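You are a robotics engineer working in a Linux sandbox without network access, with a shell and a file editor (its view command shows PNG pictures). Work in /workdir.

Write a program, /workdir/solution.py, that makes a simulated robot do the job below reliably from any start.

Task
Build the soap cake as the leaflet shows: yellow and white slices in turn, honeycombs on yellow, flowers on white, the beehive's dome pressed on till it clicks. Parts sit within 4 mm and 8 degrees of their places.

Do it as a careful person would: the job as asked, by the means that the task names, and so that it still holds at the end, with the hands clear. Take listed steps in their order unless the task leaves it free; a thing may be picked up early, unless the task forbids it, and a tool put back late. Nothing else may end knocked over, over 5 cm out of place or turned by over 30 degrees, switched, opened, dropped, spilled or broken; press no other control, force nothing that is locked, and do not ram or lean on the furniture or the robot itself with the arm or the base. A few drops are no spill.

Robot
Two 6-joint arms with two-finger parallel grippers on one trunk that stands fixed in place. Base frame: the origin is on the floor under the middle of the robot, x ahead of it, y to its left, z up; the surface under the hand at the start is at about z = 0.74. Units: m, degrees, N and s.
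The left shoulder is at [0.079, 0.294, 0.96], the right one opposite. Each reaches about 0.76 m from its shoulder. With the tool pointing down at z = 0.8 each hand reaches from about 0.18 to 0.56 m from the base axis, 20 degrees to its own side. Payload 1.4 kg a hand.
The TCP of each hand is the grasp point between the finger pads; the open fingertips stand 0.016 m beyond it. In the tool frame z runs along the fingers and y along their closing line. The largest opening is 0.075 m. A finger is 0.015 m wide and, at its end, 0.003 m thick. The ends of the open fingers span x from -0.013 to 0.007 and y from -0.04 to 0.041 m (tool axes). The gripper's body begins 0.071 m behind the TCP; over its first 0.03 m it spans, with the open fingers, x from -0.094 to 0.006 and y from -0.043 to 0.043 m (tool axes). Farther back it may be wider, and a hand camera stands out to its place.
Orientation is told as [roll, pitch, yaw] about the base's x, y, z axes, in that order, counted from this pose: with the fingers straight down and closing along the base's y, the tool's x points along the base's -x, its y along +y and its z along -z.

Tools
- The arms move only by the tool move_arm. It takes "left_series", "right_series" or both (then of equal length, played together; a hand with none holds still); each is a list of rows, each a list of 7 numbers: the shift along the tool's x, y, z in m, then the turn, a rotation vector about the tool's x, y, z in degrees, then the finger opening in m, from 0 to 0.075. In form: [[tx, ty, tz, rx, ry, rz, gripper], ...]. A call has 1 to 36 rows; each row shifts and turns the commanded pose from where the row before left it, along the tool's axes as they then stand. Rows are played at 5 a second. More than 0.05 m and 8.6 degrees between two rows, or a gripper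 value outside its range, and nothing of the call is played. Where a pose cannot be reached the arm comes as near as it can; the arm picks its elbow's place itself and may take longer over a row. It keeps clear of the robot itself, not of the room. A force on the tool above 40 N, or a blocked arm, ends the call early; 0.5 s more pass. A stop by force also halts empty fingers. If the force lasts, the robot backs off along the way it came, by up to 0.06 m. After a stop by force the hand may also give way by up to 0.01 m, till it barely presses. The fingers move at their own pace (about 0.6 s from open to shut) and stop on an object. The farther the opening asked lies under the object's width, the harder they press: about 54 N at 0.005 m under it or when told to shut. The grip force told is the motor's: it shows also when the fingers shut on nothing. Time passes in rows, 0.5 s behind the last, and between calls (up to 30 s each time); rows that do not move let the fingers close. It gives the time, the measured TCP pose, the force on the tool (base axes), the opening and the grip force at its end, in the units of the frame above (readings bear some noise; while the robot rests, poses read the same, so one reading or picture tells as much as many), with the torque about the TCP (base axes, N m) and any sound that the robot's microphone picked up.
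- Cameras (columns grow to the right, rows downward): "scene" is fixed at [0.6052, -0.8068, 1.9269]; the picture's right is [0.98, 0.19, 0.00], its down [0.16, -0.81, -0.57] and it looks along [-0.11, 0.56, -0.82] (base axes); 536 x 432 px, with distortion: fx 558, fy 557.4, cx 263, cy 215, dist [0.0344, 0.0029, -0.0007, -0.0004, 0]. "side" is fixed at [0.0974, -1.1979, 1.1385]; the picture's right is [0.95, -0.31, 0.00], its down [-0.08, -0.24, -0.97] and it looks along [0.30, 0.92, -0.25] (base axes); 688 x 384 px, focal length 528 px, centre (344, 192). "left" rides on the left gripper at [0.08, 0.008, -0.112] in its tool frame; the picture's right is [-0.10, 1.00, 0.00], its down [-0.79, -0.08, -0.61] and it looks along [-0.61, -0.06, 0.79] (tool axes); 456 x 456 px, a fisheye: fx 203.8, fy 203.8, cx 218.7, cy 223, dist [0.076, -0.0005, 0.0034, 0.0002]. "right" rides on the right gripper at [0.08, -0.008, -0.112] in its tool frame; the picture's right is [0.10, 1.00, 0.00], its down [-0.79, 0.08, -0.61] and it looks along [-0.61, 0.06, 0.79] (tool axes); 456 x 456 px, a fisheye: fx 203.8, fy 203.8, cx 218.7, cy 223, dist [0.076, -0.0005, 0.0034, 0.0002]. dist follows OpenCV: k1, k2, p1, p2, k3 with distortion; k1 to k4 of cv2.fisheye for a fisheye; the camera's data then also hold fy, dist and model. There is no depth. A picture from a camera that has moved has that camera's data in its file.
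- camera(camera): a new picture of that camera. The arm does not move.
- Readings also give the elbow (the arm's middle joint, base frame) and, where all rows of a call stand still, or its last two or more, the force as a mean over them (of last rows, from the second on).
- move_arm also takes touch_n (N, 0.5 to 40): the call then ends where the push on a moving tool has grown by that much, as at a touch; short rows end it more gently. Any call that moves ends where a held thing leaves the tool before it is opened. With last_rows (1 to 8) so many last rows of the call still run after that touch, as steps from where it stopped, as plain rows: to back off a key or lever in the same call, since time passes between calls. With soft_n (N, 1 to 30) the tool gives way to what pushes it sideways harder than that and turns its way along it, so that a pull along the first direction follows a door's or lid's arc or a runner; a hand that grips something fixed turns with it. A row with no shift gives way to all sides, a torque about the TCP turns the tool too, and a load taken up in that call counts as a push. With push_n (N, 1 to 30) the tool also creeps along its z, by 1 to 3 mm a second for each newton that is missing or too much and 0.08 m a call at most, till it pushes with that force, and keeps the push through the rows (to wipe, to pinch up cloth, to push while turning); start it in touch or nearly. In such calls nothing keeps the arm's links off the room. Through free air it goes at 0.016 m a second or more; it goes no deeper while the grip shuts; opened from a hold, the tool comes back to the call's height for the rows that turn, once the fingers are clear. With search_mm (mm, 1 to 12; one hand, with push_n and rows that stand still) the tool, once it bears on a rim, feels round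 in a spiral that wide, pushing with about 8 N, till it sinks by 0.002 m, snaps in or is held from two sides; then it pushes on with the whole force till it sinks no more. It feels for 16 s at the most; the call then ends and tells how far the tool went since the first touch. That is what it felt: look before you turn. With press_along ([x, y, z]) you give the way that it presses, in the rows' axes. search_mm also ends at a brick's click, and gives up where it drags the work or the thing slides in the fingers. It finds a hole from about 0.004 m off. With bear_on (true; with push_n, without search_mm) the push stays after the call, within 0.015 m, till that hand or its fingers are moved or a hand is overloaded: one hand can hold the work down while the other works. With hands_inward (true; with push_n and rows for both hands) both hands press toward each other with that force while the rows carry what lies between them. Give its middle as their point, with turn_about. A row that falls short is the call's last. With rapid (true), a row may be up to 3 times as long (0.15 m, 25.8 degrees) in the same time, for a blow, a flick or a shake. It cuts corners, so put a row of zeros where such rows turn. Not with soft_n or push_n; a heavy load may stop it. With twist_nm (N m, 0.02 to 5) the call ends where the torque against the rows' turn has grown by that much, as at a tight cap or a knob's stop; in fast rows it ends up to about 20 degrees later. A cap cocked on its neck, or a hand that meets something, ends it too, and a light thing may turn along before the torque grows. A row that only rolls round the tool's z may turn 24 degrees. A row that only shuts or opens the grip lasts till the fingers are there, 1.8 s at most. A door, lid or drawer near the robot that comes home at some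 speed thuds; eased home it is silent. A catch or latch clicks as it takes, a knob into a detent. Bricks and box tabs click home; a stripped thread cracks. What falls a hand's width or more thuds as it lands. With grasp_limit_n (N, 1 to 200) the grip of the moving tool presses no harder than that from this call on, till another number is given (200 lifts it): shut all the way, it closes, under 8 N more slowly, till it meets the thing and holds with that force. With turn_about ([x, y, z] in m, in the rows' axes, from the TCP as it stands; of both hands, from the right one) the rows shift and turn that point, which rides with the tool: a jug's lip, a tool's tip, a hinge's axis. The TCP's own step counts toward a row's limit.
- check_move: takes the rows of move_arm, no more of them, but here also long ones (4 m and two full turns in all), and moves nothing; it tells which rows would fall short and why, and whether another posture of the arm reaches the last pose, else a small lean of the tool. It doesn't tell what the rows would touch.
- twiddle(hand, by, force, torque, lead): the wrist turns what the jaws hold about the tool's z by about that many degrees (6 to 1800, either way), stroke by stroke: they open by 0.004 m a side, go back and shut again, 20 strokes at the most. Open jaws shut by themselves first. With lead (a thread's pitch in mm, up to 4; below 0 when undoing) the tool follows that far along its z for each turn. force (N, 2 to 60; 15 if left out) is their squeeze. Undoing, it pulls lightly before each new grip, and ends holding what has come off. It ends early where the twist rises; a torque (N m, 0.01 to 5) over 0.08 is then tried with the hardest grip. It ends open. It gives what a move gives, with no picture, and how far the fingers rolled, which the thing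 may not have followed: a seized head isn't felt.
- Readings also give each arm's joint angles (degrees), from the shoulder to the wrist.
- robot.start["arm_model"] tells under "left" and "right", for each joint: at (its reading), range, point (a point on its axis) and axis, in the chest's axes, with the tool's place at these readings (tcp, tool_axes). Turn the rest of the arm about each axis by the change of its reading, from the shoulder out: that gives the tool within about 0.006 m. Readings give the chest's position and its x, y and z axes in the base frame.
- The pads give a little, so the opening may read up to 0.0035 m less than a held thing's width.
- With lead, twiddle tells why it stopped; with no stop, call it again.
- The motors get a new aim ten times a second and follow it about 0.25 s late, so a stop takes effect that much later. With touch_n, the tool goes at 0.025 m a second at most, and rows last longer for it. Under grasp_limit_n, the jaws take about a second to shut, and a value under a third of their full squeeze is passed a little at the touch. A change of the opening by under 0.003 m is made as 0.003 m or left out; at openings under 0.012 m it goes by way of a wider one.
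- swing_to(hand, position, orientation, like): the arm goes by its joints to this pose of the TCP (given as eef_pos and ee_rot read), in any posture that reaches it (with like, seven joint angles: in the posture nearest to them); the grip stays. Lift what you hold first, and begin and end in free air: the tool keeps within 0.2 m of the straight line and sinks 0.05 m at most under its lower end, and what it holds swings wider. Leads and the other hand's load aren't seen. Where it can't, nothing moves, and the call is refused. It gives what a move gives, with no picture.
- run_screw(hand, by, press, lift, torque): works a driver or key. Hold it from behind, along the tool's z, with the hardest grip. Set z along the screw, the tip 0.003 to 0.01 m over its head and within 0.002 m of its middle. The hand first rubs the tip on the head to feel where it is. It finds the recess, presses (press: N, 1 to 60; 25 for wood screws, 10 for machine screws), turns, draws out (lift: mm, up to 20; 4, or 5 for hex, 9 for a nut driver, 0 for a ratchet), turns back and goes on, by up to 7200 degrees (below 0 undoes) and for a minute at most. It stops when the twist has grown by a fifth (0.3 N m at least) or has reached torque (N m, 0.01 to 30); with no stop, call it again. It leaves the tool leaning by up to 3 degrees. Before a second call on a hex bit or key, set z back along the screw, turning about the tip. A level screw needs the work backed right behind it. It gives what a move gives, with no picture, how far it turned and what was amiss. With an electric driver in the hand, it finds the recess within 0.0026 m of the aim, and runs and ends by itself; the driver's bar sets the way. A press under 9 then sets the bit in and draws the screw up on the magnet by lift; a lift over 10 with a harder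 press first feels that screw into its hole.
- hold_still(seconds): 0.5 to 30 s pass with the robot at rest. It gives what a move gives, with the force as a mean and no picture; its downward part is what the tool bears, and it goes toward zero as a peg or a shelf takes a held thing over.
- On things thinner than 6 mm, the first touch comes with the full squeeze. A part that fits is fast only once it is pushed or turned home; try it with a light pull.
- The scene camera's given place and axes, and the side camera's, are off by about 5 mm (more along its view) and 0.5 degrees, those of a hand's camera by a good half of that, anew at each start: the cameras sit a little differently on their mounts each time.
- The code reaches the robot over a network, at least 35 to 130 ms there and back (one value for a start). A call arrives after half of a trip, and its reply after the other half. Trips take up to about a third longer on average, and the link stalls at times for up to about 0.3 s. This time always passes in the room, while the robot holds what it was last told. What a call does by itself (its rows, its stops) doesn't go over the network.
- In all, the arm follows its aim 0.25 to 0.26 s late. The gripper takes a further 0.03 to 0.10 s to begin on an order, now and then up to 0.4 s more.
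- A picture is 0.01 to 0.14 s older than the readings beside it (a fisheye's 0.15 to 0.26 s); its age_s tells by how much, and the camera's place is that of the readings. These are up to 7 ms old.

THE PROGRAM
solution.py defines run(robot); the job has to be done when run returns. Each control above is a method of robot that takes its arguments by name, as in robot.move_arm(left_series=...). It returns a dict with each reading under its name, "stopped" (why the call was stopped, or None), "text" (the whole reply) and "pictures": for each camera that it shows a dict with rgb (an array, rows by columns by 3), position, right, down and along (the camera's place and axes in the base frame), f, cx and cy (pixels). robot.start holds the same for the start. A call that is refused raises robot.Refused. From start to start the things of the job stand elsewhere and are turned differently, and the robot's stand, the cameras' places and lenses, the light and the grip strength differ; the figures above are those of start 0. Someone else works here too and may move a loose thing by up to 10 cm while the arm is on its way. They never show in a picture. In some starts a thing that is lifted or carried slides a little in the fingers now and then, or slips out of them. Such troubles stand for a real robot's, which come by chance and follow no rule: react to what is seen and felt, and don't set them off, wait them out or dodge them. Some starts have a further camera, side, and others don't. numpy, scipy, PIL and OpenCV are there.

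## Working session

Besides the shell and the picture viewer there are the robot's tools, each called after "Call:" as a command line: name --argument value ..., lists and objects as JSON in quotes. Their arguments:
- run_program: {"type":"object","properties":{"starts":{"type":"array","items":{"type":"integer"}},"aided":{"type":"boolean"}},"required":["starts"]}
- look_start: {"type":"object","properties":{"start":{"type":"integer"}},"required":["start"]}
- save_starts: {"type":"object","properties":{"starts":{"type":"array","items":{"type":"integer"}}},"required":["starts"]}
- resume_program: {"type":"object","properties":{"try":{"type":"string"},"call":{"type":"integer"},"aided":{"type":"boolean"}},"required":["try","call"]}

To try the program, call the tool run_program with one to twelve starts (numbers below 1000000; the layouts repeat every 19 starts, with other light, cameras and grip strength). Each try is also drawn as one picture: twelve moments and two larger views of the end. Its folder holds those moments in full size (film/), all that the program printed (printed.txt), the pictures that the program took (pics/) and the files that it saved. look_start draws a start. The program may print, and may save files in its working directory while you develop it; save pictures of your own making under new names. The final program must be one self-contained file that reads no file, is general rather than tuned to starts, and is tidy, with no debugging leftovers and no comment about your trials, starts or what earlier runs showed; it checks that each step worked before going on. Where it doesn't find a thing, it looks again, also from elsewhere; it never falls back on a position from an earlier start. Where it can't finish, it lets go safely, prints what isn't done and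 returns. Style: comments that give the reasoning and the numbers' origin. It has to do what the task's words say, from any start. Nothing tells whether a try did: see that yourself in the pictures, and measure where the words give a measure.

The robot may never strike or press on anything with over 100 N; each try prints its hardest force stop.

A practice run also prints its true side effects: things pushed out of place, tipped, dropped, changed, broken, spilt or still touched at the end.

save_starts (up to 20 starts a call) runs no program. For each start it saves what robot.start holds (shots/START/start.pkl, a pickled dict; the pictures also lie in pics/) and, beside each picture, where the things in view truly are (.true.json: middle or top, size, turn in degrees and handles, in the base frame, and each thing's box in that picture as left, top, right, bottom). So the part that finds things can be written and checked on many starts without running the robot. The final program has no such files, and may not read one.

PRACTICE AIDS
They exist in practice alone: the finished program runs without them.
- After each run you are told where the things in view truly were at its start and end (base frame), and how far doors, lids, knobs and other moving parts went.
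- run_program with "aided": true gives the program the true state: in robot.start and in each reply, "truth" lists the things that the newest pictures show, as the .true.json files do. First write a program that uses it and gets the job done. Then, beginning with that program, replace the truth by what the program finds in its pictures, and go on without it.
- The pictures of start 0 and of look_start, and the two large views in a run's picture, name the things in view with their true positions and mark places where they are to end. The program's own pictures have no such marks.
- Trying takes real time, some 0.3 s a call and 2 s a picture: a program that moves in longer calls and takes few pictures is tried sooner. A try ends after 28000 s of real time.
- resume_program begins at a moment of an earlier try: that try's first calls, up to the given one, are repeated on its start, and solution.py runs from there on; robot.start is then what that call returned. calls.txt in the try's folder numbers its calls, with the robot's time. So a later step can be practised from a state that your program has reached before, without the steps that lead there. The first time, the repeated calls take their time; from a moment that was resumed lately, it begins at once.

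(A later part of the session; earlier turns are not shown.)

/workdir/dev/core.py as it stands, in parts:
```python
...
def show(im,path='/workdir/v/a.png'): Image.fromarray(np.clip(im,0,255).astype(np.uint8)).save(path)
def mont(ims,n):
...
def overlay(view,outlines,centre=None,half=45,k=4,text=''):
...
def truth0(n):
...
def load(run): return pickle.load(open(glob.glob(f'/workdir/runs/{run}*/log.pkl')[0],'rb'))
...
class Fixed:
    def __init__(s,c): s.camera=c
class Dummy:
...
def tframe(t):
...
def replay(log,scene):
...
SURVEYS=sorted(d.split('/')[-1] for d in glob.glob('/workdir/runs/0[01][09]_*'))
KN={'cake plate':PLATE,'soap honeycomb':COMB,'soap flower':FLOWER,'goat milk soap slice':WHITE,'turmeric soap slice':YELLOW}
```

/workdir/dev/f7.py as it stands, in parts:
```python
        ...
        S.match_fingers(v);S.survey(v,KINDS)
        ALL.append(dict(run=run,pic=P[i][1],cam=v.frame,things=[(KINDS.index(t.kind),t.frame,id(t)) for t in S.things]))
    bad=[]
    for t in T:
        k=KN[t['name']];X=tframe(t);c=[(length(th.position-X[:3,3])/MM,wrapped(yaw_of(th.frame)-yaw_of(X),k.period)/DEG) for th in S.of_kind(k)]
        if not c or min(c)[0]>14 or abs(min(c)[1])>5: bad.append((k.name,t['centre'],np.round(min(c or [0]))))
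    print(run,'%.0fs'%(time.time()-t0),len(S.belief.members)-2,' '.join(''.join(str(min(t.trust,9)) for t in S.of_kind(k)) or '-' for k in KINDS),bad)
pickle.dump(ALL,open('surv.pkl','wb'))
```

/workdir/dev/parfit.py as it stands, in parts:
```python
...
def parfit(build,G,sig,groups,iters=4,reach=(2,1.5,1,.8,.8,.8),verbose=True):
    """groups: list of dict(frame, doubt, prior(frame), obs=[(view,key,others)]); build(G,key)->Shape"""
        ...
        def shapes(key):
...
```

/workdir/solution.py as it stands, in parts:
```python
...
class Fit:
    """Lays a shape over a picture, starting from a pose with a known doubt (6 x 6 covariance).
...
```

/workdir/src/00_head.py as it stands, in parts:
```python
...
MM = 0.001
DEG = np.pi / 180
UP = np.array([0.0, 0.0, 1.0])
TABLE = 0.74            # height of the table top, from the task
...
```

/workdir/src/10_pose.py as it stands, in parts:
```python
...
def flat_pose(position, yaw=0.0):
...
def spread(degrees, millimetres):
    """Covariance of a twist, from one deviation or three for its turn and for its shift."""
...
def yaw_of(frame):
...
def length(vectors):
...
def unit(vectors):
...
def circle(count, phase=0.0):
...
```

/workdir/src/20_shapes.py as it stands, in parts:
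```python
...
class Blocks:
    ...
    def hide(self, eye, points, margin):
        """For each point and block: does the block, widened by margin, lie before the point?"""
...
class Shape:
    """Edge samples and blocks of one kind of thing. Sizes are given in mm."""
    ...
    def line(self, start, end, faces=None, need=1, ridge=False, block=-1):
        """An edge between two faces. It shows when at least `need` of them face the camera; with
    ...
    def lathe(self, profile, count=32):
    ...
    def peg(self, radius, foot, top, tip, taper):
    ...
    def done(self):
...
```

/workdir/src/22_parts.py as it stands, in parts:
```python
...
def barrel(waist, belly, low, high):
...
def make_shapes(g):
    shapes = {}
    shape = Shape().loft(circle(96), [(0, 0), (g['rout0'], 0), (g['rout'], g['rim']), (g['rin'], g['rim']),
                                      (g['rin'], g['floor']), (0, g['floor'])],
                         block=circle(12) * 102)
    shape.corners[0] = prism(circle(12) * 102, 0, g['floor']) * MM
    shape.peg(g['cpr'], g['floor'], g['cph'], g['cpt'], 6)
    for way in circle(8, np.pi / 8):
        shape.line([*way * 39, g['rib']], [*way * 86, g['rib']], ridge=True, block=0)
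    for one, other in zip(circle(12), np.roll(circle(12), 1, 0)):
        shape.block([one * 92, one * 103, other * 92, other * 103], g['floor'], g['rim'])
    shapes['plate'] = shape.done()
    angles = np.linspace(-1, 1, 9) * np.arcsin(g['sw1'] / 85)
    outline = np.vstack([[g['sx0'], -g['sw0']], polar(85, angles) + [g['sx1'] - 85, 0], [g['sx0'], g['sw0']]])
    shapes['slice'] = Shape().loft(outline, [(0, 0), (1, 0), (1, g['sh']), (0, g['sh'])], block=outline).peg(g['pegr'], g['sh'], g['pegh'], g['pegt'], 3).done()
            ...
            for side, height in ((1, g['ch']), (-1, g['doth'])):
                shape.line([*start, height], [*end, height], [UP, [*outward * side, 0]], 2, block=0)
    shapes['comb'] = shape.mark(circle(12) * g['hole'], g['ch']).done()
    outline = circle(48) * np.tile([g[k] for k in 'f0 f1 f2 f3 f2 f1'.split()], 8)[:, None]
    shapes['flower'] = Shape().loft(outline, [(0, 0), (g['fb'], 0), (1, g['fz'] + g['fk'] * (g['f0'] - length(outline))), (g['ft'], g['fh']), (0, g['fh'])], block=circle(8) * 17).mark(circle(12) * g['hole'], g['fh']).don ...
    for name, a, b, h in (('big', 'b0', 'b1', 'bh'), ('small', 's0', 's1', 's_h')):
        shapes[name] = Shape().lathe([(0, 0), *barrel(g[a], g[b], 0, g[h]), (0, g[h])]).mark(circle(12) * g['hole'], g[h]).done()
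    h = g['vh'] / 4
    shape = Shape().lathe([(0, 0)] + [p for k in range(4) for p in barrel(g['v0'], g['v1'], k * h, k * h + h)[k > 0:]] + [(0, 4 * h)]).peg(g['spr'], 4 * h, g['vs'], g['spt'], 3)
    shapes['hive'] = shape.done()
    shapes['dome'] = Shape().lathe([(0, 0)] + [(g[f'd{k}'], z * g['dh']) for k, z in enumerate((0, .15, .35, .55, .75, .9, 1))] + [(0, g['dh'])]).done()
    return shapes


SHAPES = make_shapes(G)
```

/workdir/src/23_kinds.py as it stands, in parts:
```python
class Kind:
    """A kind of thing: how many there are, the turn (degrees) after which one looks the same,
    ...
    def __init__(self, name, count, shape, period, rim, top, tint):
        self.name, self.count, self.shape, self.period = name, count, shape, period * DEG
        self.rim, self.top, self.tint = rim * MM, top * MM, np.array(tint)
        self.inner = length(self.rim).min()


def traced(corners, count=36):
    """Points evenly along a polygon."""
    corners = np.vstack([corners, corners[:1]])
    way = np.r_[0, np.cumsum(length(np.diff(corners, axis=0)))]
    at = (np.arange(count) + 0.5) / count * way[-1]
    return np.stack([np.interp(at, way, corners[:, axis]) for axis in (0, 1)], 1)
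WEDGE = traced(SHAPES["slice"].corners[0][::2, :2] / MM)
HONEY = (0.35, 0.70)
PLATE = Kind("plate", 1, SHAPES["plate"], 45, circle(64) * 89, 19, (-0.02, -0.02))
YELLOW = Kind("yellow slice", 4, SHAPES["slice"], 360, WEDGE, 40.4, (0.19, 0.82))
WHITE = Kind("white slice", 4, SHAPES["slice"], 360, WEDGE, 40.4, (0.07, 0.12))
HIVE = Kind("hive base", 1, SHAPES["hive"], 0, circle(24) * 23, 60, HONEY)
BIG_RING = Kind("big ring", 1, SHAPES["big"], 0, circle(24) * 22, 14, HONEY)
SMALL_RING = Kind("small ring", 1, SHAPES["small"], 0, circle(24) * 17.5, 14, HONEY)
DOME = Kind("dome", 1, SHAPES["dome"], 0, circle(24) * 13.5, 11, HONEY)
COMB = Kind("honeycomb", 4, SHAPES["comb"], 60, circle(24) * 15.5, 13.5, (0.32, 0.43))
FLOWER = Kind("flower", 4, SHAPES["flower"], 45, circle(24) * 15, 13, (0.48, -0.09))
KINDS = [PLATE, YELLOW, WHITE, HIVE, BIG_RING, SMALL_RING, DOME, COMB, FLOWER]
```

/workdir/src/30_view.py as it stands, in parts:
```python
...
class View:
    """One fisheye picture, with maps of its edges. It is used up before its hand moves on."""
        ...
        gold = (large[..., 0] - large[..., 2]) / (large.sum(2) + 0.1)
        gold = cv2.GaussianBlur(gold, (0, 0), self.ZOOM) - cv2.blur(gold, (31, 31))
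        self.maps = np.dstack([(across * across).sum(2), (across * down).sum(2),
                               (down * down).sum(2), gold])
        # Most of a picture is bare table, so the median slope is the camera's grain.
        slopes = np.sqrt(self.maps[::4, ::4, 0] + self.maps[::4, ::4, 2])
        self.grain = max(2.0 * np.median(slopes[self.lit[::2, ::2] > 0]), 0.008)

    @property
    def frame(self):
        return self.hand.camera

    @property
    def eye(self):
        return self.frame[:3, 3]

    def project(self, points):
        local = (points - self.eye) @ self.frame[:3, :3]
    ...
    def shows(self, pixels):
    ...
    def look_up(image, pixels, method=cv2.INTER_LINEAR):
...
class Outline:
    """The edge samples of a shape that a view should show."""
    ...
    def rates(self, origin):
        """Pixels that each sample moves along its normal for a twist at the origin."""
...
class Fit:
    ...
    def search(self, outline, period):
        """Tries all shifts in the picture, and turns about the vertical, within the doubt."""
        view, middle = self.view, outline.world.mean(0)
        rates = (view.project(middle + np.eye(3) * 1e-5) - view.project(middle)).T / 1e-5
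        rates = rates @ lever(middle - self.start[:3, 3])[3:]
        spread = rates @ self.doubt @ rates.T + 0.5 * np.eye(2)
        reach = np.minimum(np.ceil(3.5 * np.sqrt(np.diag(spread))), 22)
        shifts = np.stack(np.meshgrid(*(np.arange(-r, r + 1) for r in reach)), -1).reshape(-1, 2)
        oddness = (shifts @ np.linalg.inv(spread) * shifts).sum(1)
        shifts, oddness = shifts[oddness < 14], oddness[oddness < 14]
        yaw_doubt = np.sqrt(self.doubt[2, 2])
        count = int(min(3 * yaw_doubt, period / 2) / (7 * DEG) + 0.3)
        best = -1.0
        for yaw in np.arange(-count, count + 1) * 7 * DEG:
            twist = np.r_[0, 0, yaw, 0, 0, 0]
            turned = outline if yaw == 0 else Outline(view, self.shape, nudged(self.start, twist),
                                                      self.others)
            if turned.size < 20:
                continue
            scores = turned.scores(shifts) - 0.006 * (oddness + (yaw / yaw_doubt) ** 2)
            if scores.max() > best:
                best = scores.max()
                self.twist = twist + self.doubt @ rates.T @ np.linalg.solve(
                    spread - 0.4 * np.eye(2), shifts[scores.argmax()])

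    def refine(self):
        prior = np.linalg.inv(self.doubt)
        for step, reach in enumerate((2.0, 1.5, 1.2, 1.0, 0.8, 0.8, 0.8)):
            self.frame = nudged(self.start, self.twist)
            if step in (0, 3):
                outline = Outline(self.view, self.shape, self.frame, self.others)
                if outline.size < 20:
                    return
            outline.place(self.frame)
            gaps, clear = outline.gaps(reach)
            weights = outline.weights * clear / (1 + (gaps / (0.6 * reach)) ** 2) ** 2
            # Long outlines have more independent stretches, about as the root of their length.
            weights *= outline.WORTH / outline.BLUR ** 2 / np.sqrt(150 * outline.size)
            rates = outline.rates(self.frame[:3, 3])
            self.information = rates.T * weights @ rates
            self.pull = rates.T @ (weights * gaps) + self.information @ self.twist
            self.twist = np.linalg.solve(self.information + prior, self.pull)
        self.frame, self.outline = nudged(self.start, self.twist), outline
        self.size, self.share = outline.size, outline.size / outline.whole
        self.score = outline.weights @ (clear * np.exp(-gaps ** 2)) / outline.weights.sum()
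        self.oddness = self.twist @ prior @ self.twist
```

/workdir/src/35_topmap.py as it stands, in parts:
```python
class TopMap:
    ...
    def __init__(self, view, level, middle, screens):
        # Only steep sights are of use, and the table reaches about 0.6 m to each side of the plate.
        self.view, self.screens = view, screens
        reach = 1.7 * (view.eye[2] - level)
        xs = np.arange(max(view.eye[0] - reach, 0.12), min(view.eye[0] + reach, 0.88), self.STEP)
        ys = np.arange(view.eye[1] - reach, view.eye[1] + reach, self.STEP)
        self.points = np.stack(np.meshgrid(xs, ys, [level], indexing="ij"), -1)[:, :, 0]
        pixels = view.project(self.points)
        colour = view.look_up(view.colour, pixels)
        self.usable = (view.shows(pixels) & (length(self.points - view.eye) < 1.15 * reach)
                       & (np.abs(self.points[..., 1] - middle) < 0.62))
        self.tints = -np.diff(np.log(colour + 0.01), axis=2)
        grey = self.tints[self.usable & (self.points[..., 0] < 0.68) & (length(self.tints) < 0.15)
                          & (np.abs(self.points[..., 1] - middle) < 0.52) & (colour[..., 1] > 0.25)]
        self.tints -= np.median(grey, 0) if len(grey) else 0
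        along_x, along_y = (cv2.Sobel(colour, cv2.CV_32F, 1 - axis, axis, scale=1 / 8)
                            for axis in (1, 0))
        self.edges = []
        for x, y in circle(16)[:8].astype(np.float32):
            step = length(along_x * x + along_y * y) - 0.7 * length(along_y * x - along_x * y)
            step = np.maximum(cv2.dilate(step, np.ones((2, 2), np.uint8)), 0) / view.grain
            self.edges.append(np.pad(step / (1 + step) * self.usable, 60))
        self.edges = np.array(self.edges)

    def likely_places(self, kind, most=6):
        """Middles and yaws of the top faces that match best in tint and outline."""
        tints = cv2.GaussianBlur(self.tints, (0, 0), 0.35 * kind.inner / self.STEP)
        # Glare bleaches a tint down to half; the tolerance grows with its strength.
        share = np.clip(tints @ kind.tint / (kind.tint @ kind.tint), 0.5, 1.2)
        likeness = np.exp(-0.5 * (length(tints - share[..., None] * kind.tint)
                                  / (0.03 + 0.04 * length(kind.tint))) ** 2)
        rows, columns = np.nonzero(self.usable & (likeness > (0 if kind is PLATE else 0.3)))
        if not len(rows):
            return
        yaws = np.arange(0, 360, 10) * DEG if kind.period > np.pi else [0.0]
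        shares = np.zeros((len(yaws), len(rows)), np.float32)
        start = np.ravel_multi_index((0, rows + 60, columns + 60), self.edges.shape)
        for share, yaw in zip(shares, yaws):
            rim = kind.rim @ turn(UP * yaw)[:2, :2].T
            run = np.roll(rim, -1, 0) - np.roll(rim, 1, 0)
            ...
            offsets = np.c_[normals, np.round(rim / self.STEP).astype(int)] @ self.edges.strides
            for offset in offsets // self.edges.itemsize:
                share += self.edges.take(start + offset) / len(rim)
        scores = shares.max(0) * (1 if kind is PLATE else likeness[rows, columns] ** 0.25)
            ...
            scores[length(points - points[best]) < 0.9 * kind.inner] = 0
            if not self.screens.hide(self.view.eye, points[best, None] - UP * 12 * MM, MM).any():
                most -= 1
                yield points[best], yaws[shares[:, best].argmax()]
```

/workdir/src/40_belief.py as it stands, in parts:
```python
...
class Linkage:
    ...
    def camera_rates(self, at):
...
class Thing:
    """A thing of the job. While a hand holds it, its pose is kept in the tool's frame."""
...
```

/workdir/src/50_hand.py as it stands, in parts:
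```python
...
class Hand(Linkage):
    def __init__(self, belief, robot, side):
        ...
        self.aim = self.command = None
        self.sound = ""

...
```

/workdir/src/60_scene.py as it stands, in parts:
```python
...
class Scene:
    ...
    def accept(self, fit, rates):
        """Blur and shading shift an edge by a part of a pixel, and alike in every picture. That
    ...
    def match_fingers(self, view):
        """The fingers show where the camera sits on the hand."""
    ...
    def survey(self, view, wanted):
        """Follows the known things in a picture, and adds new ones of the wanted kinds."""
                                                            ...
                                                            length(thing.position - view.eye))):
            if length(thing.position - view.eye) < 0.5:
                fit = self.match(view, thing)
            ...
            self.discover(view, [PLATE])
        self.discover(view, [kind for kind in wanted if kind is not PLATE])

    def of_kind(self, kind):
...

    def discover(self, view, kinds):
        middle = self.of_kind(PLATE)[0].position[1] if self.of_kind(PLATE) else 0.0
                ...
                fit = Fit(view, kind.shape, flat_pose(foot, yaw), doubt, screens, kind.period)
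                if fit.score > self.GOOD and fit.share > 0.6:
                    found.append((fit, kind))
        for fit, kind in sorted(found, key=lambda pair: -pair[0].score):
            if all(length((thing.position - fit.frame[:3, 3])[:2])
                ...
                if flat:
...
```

View /workdir/v/a.png

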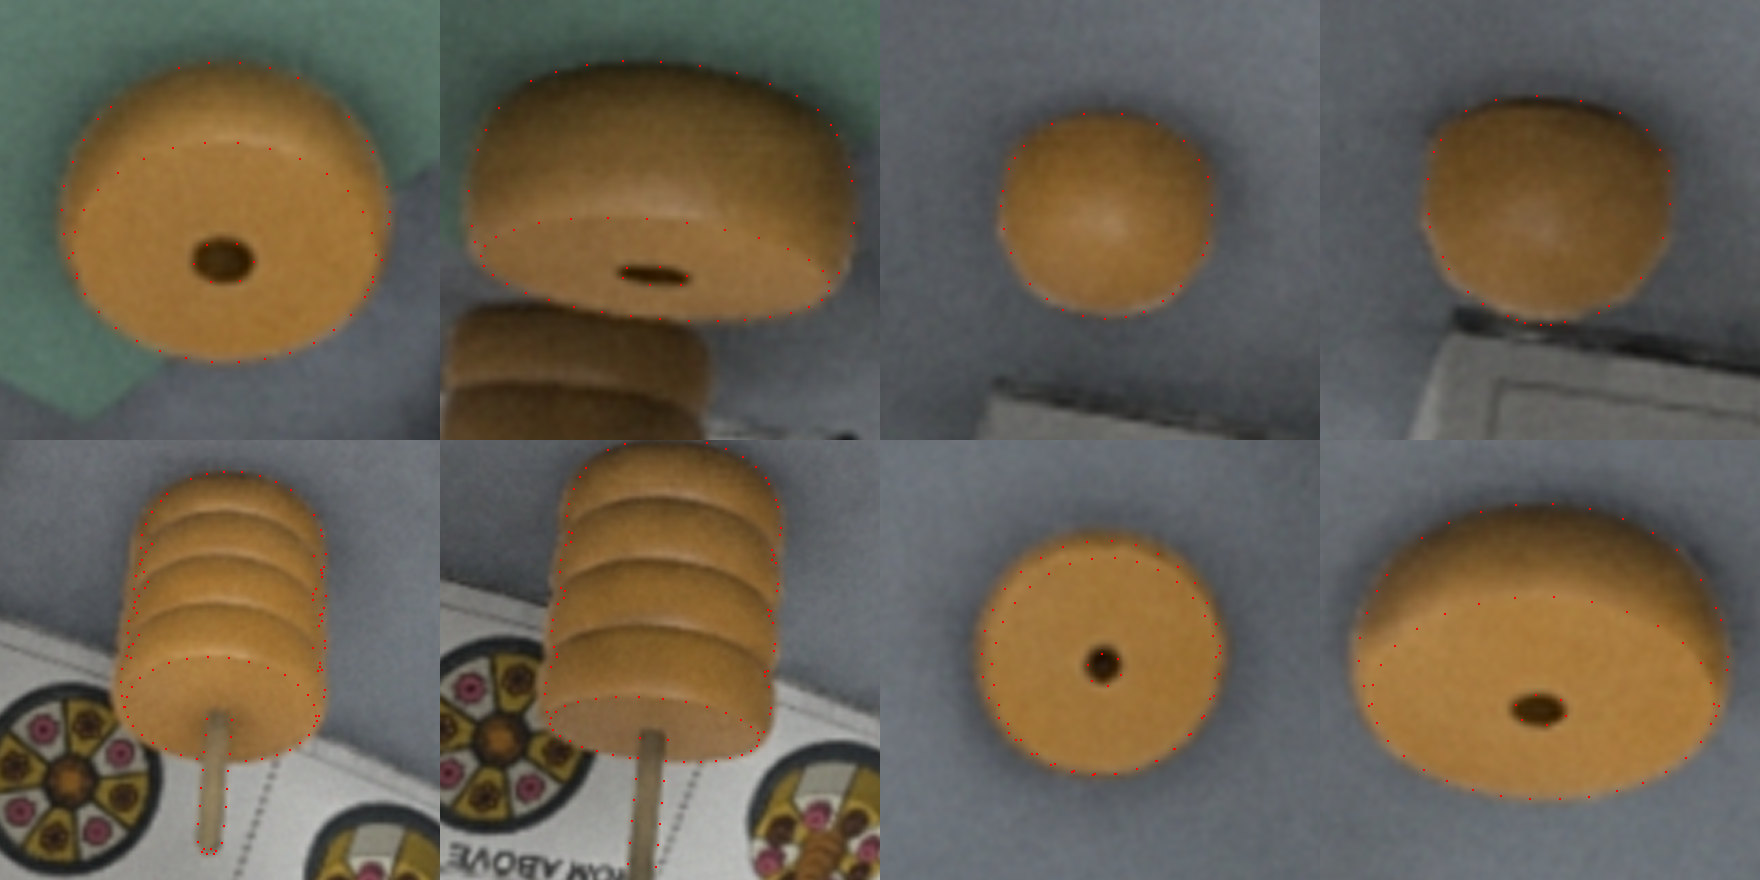

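```bash
cd /workdir/dev; python - <<'E'
s=open('../src/22_parts.py').read()
i=s.index("    shape = Shape().lathe([(0, 0)] + [p for k");j=s.index("    shapes['hive']")
s=s[:i]+'''    shape = Shape()
    for k in range(4):
        shape.lathe([(0, k * h), *barrel(g['v0'] + g['vk'] * (k - 1.5), g['v1'] + g['vk'] * (k - 1.5), k * h, k * h + h)] + [(0, 4 * h)] * (k == 3))
    shape.peg(g['spr'], 4 * h, g['vs'], g['spt'], 3)
'''+s[j:]
s=s.replace("spr=3.,","vk=0., spr=2.6,")
open('../src/22_parts.py','w').write(s)
E
python f3.py >/dev/null; cat > f9.py <<'E'
from parfit import *
OUT=[o for o in pickle.load(open('calib.pkl','rb')) if o['run'][:3]=='005']
X={'small':[.5328,-.0885,.746],'dome':[.6445,-.143,.74],'hive':[.6423,-.0586,.74],'big':[.261,.014,.74]}
groups=[];V=[View(o['pic'],Fixed(o['cam'])) for o in OUT]
for k,x in X.items():
    for o,v in zip(OUT,V):
        if length(v.eye-x)<.3:
            f=Fit(v,SHAPES[k],flat_pose(x),spread([.3,.3,.1],[1.5,1.5,.6]),o['screens'])
            if f.share>.6 and f.score>.4: groups.append(dict(frame=f.frame,prior=flat_pose(x),doubt=spread([.3,.3,.1],[1.5,1.5,.5]),obs=[(v,k,o['screens'])]));print(k,o['i'],round(f.score,2),f.twist[3:]/MM,end=' | ')
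mk=functools.lru_cache(None)(lambda items:make_shapes(dict(items)))
parfit(lambda g,k:mk(tuple(g.items()))[k],G,{k:1.5 for k in 'b0 b1 bh s0 s1 s_h v0 v1 vk vh vs spr spt d0 d1 d2 d3 d4 d5 d6 dh'.split()},groups,6,(2,1.5,1,.8))
E
python f9.py
```

```text
small 14 0.82 [ 0.87 -1.12  0.28] | small 15 0.74 [-0.32  0.35  0.83] | small 16 0.77 [ 0.94 -0.71  0.48] | small 17 0.85 [0.59 0.44 0.79] | small 18 0.69 [ 0.5  -0.72  1.15] | small 19 0.72 [-0.45  0.96  0.74] | small 33 0.8 [ 0.98  1.29 -0.03] | small 34 0.82 [ 0.71  1.64 -0.49] | dome 14 0.85 [ 0.39 -1.78 -0.03] | dome 15 0.77 [ 0.18 -0.15  0.16] | dome 16 0.69 [ 0.33 -0.91 -0.  ] | dome 17 0.68 [0.66 0.08 0.28] | dome 18 0.78 [-0.17 -0.7  -0.02] | dome 19 0.82 [0.41 0.09 0.21] | dome 20 0.66 [ 0.25 -0.26  0.38] | dome 21 0.71 [ 0.28  0.14 -0.06] | dome 22 0.7 [ 1.07 -1.08  0.48] | dome 23 0.65 [ 0.16 -0.61  0.26] | hive 17 0.72 [1.02 0.41 0.85] | hive 18 0.72 [ 0.39 -0.19  0.19] | hive 19 0.67 [0.74 1.16 0.42] | hive 20 0.63 [1.18 0.06 0.44] | hive 21 0.64 [0.88 0.96 0.11] | hive 22 0.49 [ 0.89 -0.25  0.43] | hive 23 0.64 [ 0.55 -0.02  0.5 ] | big 0 0.49 [-0.2   1.48  0.03] | big 1 0.5 [0.1  1.42 0.1 ] | big 2 0.54 [0.47 1.8  0.04] | big 3 0.51 [0.51 2.02 0.02] | big 4 0.5 [0.31 1.91 0.02] | big 24 0.55 [0.76 1.65 0.18] | big 25 0.54 [-1.3  -0.8   1.15] | big 27 0.61 [ 1.23  2.63 -0.09] | score 0.671; score 0.784; score 0.805; score 0.807; score 0.807; score 0.807; {'b0': '22.30(0.06)', 'b1': '23.64(0.12)', 'bh': '13.77(0.21)', 's0': '17.00(0.08)', 's1': '18.88(0.10)', 's_h': '13.89(0.09)', 'v0': '24.16(0.15)', 'v1': '26.50(0.11)', 'vk': '0.14(0.05)', 'vh': '59.84(0.15)', 'vs': '96.24(0.42)', 'spr': '2.91(0.06)', 'spt': '2.18(0.47)', 'd0': '11.70(0.25)', 'd1': '13.35(0.12)', 'd2': '13.21(0.14)', 'd3': '13.16(0.13)',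 'd4': '11.36(0.19)', 'd5': '8.69(0.41)', 'd6': '3.08(1.02)', 'dh': '19.11(0.32)'}Traceback (most recent call last):
  File "/workdir/dev/f3.py", line 19, in <module>
    if length(th.position-v.eye)<.45 and S.match(v,th).taken: got.append(th)
                                         ~~~~~~~^^^^^^
  File "/workdir/src/60_scene.py", line 48, in match
    fit = self.fit(view, thing)
  File "/workdir/src/60_scene.py", line 42, in fit
    fit = Fit(view, thing.kind.shape, thing.frame, self.belief.doubt(rates) + more,
                    ^^^^^^^^^^^^^^^^
AttributeError: 'str' object has no attribute 'shape'
```

```bash
cd /workdir/dev; cat > setg.py <<'E'
import re,sys
s=open('/workdir/src/22_parts.py').read()
for a in sys.argv[1:]:
    k,v=a.split('=');s,n=re.subn(r'(?<=[ (])%s=[-\d.]+'%k,f'{k}={v}',s,count=1);assert n,k
open('/workdir/src/22_parts.py','w').write(s)
E
python setg.py b0=22.1 b1=23.8 bh=13.8 s0=17.1 s1=18.9 s_h=13.8 v0=24.3 v1=26.5 vh=59.9 vs=96.2 spr=2.9 spt=1.9 d0=11.7 d1=13.1 d2=13.4 d3=13.1 d4=11.3 d5=8.4 d6=3.2 dh=19.2
python - <<'E'
s=open('../src/30_view.py').read()
s=s.replace('''        count = int(min(3 * yaw_doubt, period / 2) / (7 * DEG) + 0.3)
''','''        yaw_step = min(9 * DEG, 6 / np.ptp(outline.pixels, axis=0).max())   # 3 pixels at the rim
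        count = int(min(3 * yaw_doubt, period / 2) / yaw_step + 0.4)
''').replace("np.arange(-count, count + 1) * 7 * DEG","np.arange(-count, count + 1) * yaw_step")
open('../src/30_view.py','w').write(s)
s=open('../src/23_kinds.py').read()
s=s.replace("circle(24) * 23, 60","circle(24) * 25, 60").replace("circle(24) * 22, 14","circle(24) * 23, 14").replace("circle(24) * 17.5","circle(24) * 18")
open('../src/23_kinds.py','w').write(s)
E
cat > f10.py <<'E'
from core import *
run=sys.argv[1];log=load(run+'/../'+run);S=Scene(Dummy(log[0][2]));ims=[];F=[]
_i=Fit.__init__
def init(s,*a,**k): _i(s,*a,**k);F.append(s)
Fit.__init__=init
for v in replay(log,S):
    S.match_fingers(v);F.clear();S.survey(v,KINDS);F[:]=[f for f in F if f.share>.3]
    im=overlay(v,[np.vstack([f.outline.pixels[::2] for f in F if f.taken==k and (k or f.score>.4)]+[np.zeros((0,2))]) for k in (False,True)],k=1.3);seen={}
    for f in F:
        if not f.taken:
            p=f.outline.pixels.mean(0)*1.3;c=tuple((p/25).astype(int));seen[c]=seen.get(c,0)+1
            cv2.putText(im,[k for k in SHAPES if SHAPES[k] is f.shape][0][:2]+'%d'%(f.score*100)+('' if hasattr(f,'rates') else 'n'),(int(p[0])+8,int(p[1])+11*seen[c]),0,.4,(0,0,255) if hasattr(f,'rates') else (0,0,0))
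    ims.append(im)
show(mont(ims[int(sys.argv[2]):][:9],3))
E
python f7.py | cut -c1-90; python f10.py 009_start8 2
```

```text
009_start1 11s 23 5 4 524 - 5 0 1 2341 5551 [('yellow slice', [0.351, 0.643, 0.77], array(
009_start8 13s 34 6 3225 1206 5 2010 443 210 11 3741 [('plate', [0.49, -0.095, 0.752], arr
010_start0 19s 43 2 333 3500 5 10 60 320 301 4530 [('plate', [0.49, 0.055, 0.752], array([
010_start10 13s 35 6 0640 4326 4 7 1 11 3630 6752 [('white slice', [0.65, 0.035, 0.767], a
010_start12 13s 32 6 5630 3641 4 30 3 71 2020 4747 []
010_start14 14s 37 6 045 7310 3 01 8 3001 3712 8722 [('yellow slice', [0.41, 0.322, 0.773]
010_start16 20s 45 - 3354 2260 - 10 020 000320 1232 7355 [('plate', [0.491, -0.045, 0.752]
010_start17 17s 35 2 0325 6510 - 3 7 3011 2321 6324 [('plate', [0.49, -0.095, 0.752], arra
010_start2 12s 35 7 4244 2740 6 2 2 30010 71243 3743 []
010_start3 13s 32 4 6474 325 - 6 11 701 363 7412 [('plate', [0.49, 0.055, 0.752], array([ 
010_start4 13s 41 6 3240 4120 5 2 7 11 4442 7333 [('white slice', [0.759, 0.232, 0.767], a
010_start6 15s 40 5 3614 3360 3 6 3 5201 2431 5032 [('honeycomb', [0.729, -0.419, 0.747], 
```

View /workdir/v/a.png

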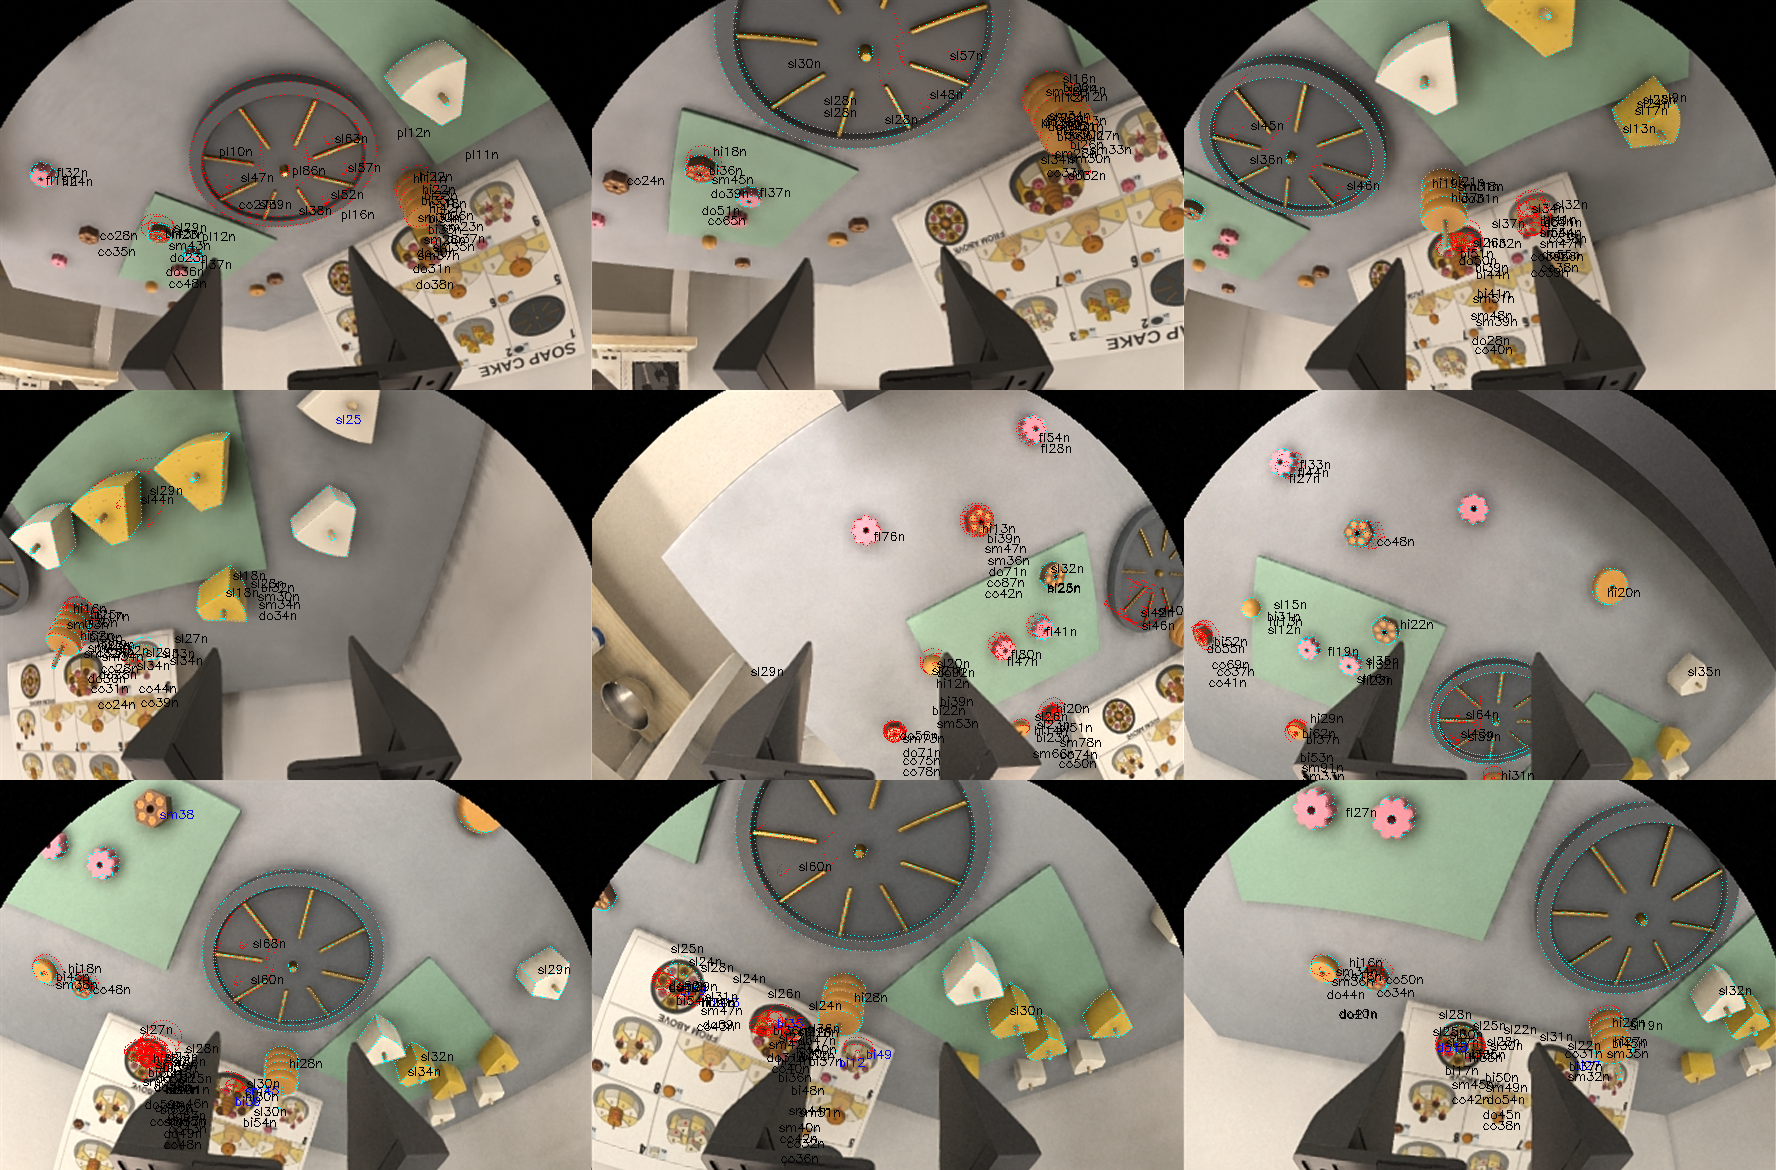

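```bash
cd /workdir/dev; cat > f11.py <<'E'
from core import *
from plot import *
ALL=pickle.load(open('surv.pkl','rb'));ims=[];D={}
for run in SURVEYS:
    A=[a for a in ALL if a['run']==run];y0=truth0(int(run.split('start')[1]))[0]['centre'][1]
    P=np.stack(np.meshgrid(np.arange(.95,.6,-.002),y0+np.arange(.3,-.3,-.002),[TABLE],indexing='ij'),-1)[:,:,0]
    a=A[4];v=View(a['pic'],Fixed(a['cam']));im=v.look_up(v.rgb,v.project(P)).copy()
    for x in (.7,.75): cv2.line(im,(0,int((.95-x)/.002)),(300,int((.95-x)/.002)),(255,0,0))
    for y in (50,150,250): cv2.line(im,(y,80),(y,140),(255,0,0))
    ims.append(im)
    for a in A[1::2]:
        v=View(a['pic'],Fixed(a['cam']));t=-np.diff(np.log(v.colour+.01),axis=2);g=t[:200][(length(t[:200])<.15)&(v.colour[:200,:,1]>.25)];t-=np.median(g,0)
        for k,X,i in a['things']:
            K=KINDS[k]
            if k and length(X[:3,3]-v.eye)<.4:
                f=Fit(v,K.shape,X,spread(.5,1))
                if f.score>.72 and f.share>.9:
                    px=f.outline.pixels[::9];m=px.mean(0);px=np.vstack([m+(px-m)*s for s in (.45,.8)]);D.setdefault(K.name[-4:] if k not in(1,2) else K.name,[]).append(np.c_[v.look_up(t,px),v.look_up(v.colour,px)[:,1]/np.median(v.colour[:200,100:350,1])][::3])
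D={k:np.vstack(x) for k,x in D.items()};print({k:len(x) for k,x in D.items()})
for k,d in D.items(): print(k,np.percentile(np.arctan2(d[:,1],d[:,0])/DEG,[5,25,50,75,95]),np.percentile(length(d[:,:2]),[5,25,50,75,95]),np.percentile(d[:,2],[5,50,95]))
show(mont(ims,6))
E
python f11.py
```

```text
{'white slice': 770, 'comb': 527, 'ower': 416, 'yellow slice': 848, 'dome': 79, 'ring': 275}
white slice [56.62 60.1  62.73 67.91 81.23] [0.08 0.1  0.11 0.13 0.25] [0.96 1.59 2.08]
comb [36.77 44.96 49.08 53.   57.39] [0.31 0.4  0.49 0.56 0.66] [0.29 0.72 1.15]
ower [-13.48 -11.78 -10.9   -8.83  -5.3 ] [0.31 0.42 0.5  0.55 0.6 ] [0.48 0.86 1.28]
yellow slice [70.7  76.61 77.58 78.5  80.06] [0.57 0.79 0.84 0.89 0.98] [0.77 1.27 1.67]
dome [58.59 61.03 62.34 64.03 67.65] [0.53 0.63 0.7  0.77 0.81] [0.63 0.95 1.57]
ring [56.73 60.47 62.23 63.67 66.02] [0.42 0.65 0.71 0.76 0.85] [0.53 1.02 1.56]
```

View /workdir/v/a.png

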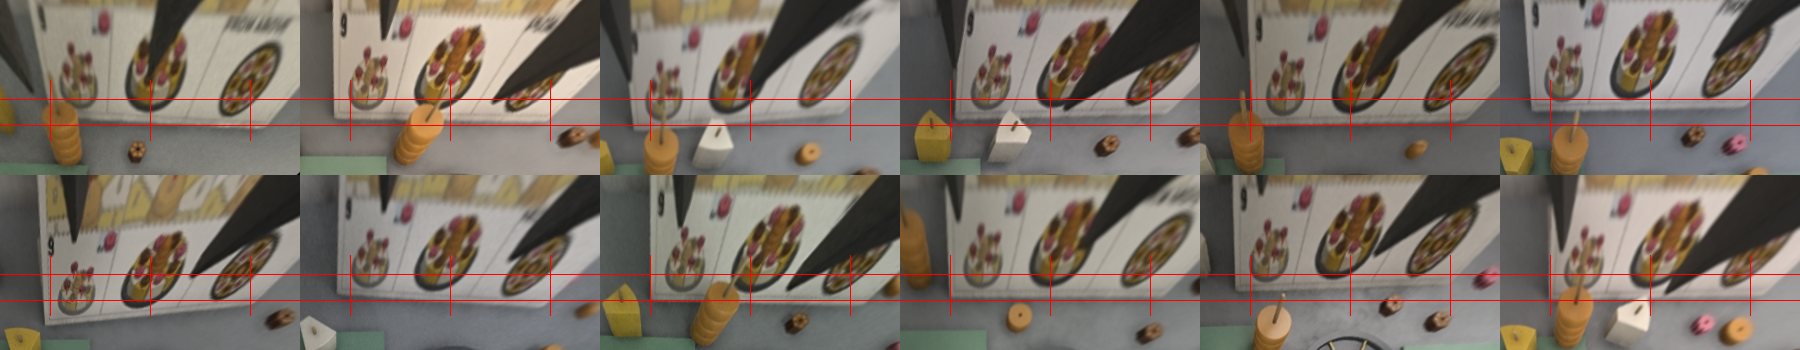

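```bash
cd /workdir; python - <<'E'
s=open('src/23_kinds.py').read()
s=s.replace('''        self.inner = length(self.rim).min()
''','''        self.inner = length(self.rim).min()

    def likeness(self, tints):
        """From 0 to 1. Glare bleaches a tint down to half; its hue stays within 4 degrees."""
        share = np.clip(tints @ self.tint / (self.tint @ self.tint), 0.55, 1.25)
        off = length(tints - share[..., None] * self.tint) / (0.02 + 0.05 * length(self.tint))
        return np.exp(-0.5 * off ** 2).astype(np.float32)
''')
s=s.replace("(0.35, 0.70)","(0.33, 0.63)").replace("(0.07, 0.12)","(0.06, 0.12)").replace("(0.32, 0.43)","(0.33, 0.38)").replace("(0.48, -0.09)","(0.49, -0.09)").replace("(0.19, 0.82)","(0.18, 0.82)")
s=s.replace("KINDS = [",'LEAFLET = Kind("leaflet", 1, SHAPES["leaflet"], 360, circle(24) * 10, 260, (0.03, 0.05))\nKINDS = [')
open('src/23_kinds.py','w').write(s)
s=open('src/22_parts.py').read()
s=s.replace("    return shapes",'''    corners = np.array([(0, -g['lw'], g['lz']), (0, g['lw'], g['lz']), (g['lx'], g['lw'], g['lh']), (g['lx'], -g['lw'], g['lh'])])
    shape = Shape()
    for start, end in zip(corners, np.roll(corners, 1, 0)):
        shape.line(start, end, block=0)
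    shape.corners.append(np.vstack([corners, corners * [1, 1, 0]]) * MM)
    shapes['leaflet'] = shape.done()
    return shapes''').replace("vk=0.,","lw=210., lz=3., lx=139., lh=264., vk=0.,")
open('src/22_parts.py','w').write(s)
s=open('src/35_topmap.py').read()
i=s.index("        self.tints = -np.diff");j=s.index("        along_x, along_y")
s=s[:i]+"        self.tints = view.look_up(view.tints, pixels)\n"+s[j:]
i=s.index("        tints = cv2.Gauss");j=s.index("        rows, columns")
s=s[:i]+"        likeness = cv2.GaussianBlur(kind.likeness(self.tints), (0, 0), 0.4 * kind.inner / self.STEP)\n"+s[j:]
s=s.replace("(likeness > (0 if kind is PLATE else 0.3))","((likeness > 0.3) | (kind is PLATE))")
s=s.replace("reach = 1.7 *","reach = 1.35 *").replace("< 1.15 * reach","< 1.25 * reach")
s=s.replace('''            if not self.screens.hide(self.view.eye, points[best, None] - UP * 12 * MM, MM).any():
''','''            inside = points[best] + 8 * MM * unit(points[best] - self.view.eye)
            if not self.screens.hide(self.view.eye, inside[None], MM).any():
''')
open('src/35_topmap.py','w').write(s)
s=open('src/30_view.py').read()
s=s.replace('''    @property
    def frame(self):''','''    @functools.cached_property
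    def tints(self):
        """Each pixel's tint. The table, which is grey and fills most of the view, is the zero."""
        tints = -np.diff(np.log(self.colour + 0.01), axis=2)
        grid = np.mgrid[0.2:0.66:0.01, -0.5:0.5:0.01, TABLE:1].reshape(3, -1).T
        pixels = self.project(grid)
        samples = self.look_up(tints, pixels)
        grey = (self.shows(pixels) & (pixels[:, 1] < 200) & (length(samples) < 0.15)
                & (self.look_up(self.colour, pixels)[:, 1] > 0.2))
        if grey.sum() > 100:
            self.hand.grey = np.median(samples[grey], 0)
        return tints - self.hand.grey

    @property
    def frame(self):''')
s=s.replace('''    def refine(self):''','''    def paint(self, kind):
        """How well the inside of the outline has the kind's tint."""
        middle = self.outline.pixels.mean(0)
        inside = middle + (self.outline.pixels - middle) * np.array([0.45, 0.8])[:, None, None]
        return kind.likeness(self.view.look_up(self.view.tints, inside)).mean()

    def refine(self):''')
open('src/30_view.py','w').write(s)
s=open('src/50_hand.py').read()
s=s.replace('self.sound = ""','self.grey = np.zeros(2, np.float32)     # the tint that its camera gives to the table')
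open('src/50_hand.py','w').write(s)
s=open('src/60_scene.py').read()
s=s.replace('''                if fit.score > self.GOOD and fit.share > 0.6:
                    found.append((fit, kind))
        for fit, kind in sorted(found, key=lambda pair: -pair[0].score):''','''                if fit.score > self.GOOD + 0.05 and fit.share > (0.4 if kind is PLATE else 0.7):
                    paint = 1.0 if kind is PLATE else fit.paint(kind)
                    if paint > 0.4:
                        found.append((fit.score * paint ** 0.3, fit, kind))
        for _, fit, kind in sorted(found, key=lambda entry: -entry[0]):''')
s=s.replace('''            if length(thing.position - view.eye) < 0.5:''','''            if length(thing.position - view.eye) < 0.5 and thing.kind is not LEAFLET:''')
s=s.replace('''        self.discover(view, [kind for kind''','''        if self.of_kind(PLATE) and not self.of_kind(LEAFLET):
            self.discover_leaflet(view)
        self.discover(view, [kind for kind''')
s=s.replace('''    def discover(self''','''    def discover_leaflet(self, view):
        """It stands somewhere behind the plate. It matters as an obstacle, and because its
        drawings of the parts must not be taken for parts."""
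        foot, screens = self.of_kind(PLATE)[0].position, self.screens(view.hand)
        starts = [flat_pose(foot + [x, y, 0]) for x in np.arange(0.16, 0.31, 0.035)
                  for y in np.arange(-0.07, 0.08, 0.035)]
        outline = Outline(view, LEAFLET.shape, starts[len(starts) // 2], screens)
        if (outline.points[:, 2] < 0.01).sum() < 110 or length(foot - view.eye) > 0.4:
            return      # less than two thirds of its lower edge are in clear view
        fit = max((Fit(view, LEAFLET.shape, start, spread([0.3, 1, 2], [10, 10, 2]), screens)
                   for start in starts), key=lambda fit: fit.score)
        if fit.score > self.GOOD:
            thing = Thing(self.belief, LEAFLET, fit.start, spread(20, 100))
            fit.information, fit.pull = np.eye(6) * 1e6, fit.twist * 1e6
            self.accept(fit, thing.rates() - view.hand.camera_rates(thing.position))
            self.things.append(thing)

    def discover(self''')
open('src/60_scene.py','w').write(s)
s=open('dev/f7.py').read()
s=s.replace("    bad=[]\n","""    bad=[];A=np.array([tframe(t)[:3,3] for t in T]);B=np.array([min(S.of_kind(KN[t['name']]) or S.things,key=lambda th:length(th.position-a)).position for t,a in zip(T,A)])
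    M,_=cv2.estimateAffinePartial2D(A[:,:2]*1000,B[:,:2]*1000);Z=flat_pose([*M[:,2]/1000,0],np.arctan2(M[1,0],M[0,0]))
""").replace("X=tframe(t);c=","X=Z@tframe(t);c=").replace("min(c)[0]>14","min(c)[0]>5").replace("bad.append((k.name,t['centre'],np.round(min(c or [0]))))","bad.append(k.name[:3]+str(t['centre'][:2])+str(np.round(min(c or [0]))))").replace("KINDS.index(t.kind)","(KINDS+[LEAFLET]).index(t.kind)").replace("KINDS),bad)","KINDS),[np.r_[t.position*1000,yaw_of(t.frame)/DEG].round() for t in S.of_kind(LEAFLET)],*bad)")
open('dev/f7.py','w').write(s)
E
cd dev; sed -i 's/def __init__(s,c): s.camera=c/def __init__(s,c): s.camera=c;s.grey=np.zeros(2,np.float32)/' core.py; python f7.py
```

```text
009_start1 8s 15 5 4 422 - 5 - - 2341 5541 [array([699., 240., 740.,  -0.])] yel[0.351, 0.643][187. -86.] yel[0.498, 0.656][135. 139.] whi[0.638, 0.654][267.  53.] yel[0.709, 0.567][216. -94.]
009_start8 14s 24 2 2351 126 - 3 1 1 6113 3441 [array([697., -96., 740.,  -2.])] whi[0.461, 0.375][112.  -1.]
010_start0 12s 24 5 632 3225 4 1 6 2 520 1462 [array([708.,  54., 740.,   3.])] yel[0.755, 0.43][ 166. -152.] hon[0.583, -0.192][139. -28.]
010_start10 10s 23 6 0640 4262 6 5 - 1 261 6732 [array([713., -74., 740.,   1.])] hon[0.405, -0.288][195. -29.]
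010_start12 11s 21 5 356 3252 3 3 3 6 021 4773 [array([697.,  21., 741.,  -1.])] yel[0.318, 0.293][6. 0.] yel[0.682, 0.515][272. 149.] hon[0.223, -0.241][100. -19.]
010_start14 9s 23 6 045 371 4 1 0 11 1130 2411 [array([727., -36., 739.,  -1.])] yel[0.366, 0.408][6. 0.] yel[0.41, 0.322][102. -30.] whi[0.766, 0.344][247. -92.] hon[0.207, -0.335][ 5. -1.]
010_start16 10s 22 6 3354 2370 - 1 2 1 1222 3344 [array([683., -44., 740.,   5.])]
010_start17 13s 24 2 2325 3630 - 3 2 1 2321 324 [array([701., -93., 739.,  -5.])] flo[0.741, -0.35][256.  17.] yel[0.38, 0.247][6. 0.]
010_start2 11s 23 6 4242 6400 - 2 - 3 6123 3724 [array([708., -31., 740.,   2.])]
010_start3 11s 21 5 4467 2350 - 6 1 7 3251 6120 [array([699.,  31., 741.,  -1.])]
010_start4 15s 23 1 3350 42 6 0 7 1 4432 1430 [array([703., -55., 740.,   0.])] whi[0.406, 0.13][5. 1.] flo[0.711, -0.335][ 6. -0.] whi[0.36, 0.337][131. -12.] whi[0.759, 0.232][281. -56.]
010_start6 14s 24 3 3615 5360 4 3 3 5 431 0233 [array([704., -44., 740.,   1.])] hon[0.729, -0.419][187. -10.] whi[0.489, 0.349][ 6. -0.]
```

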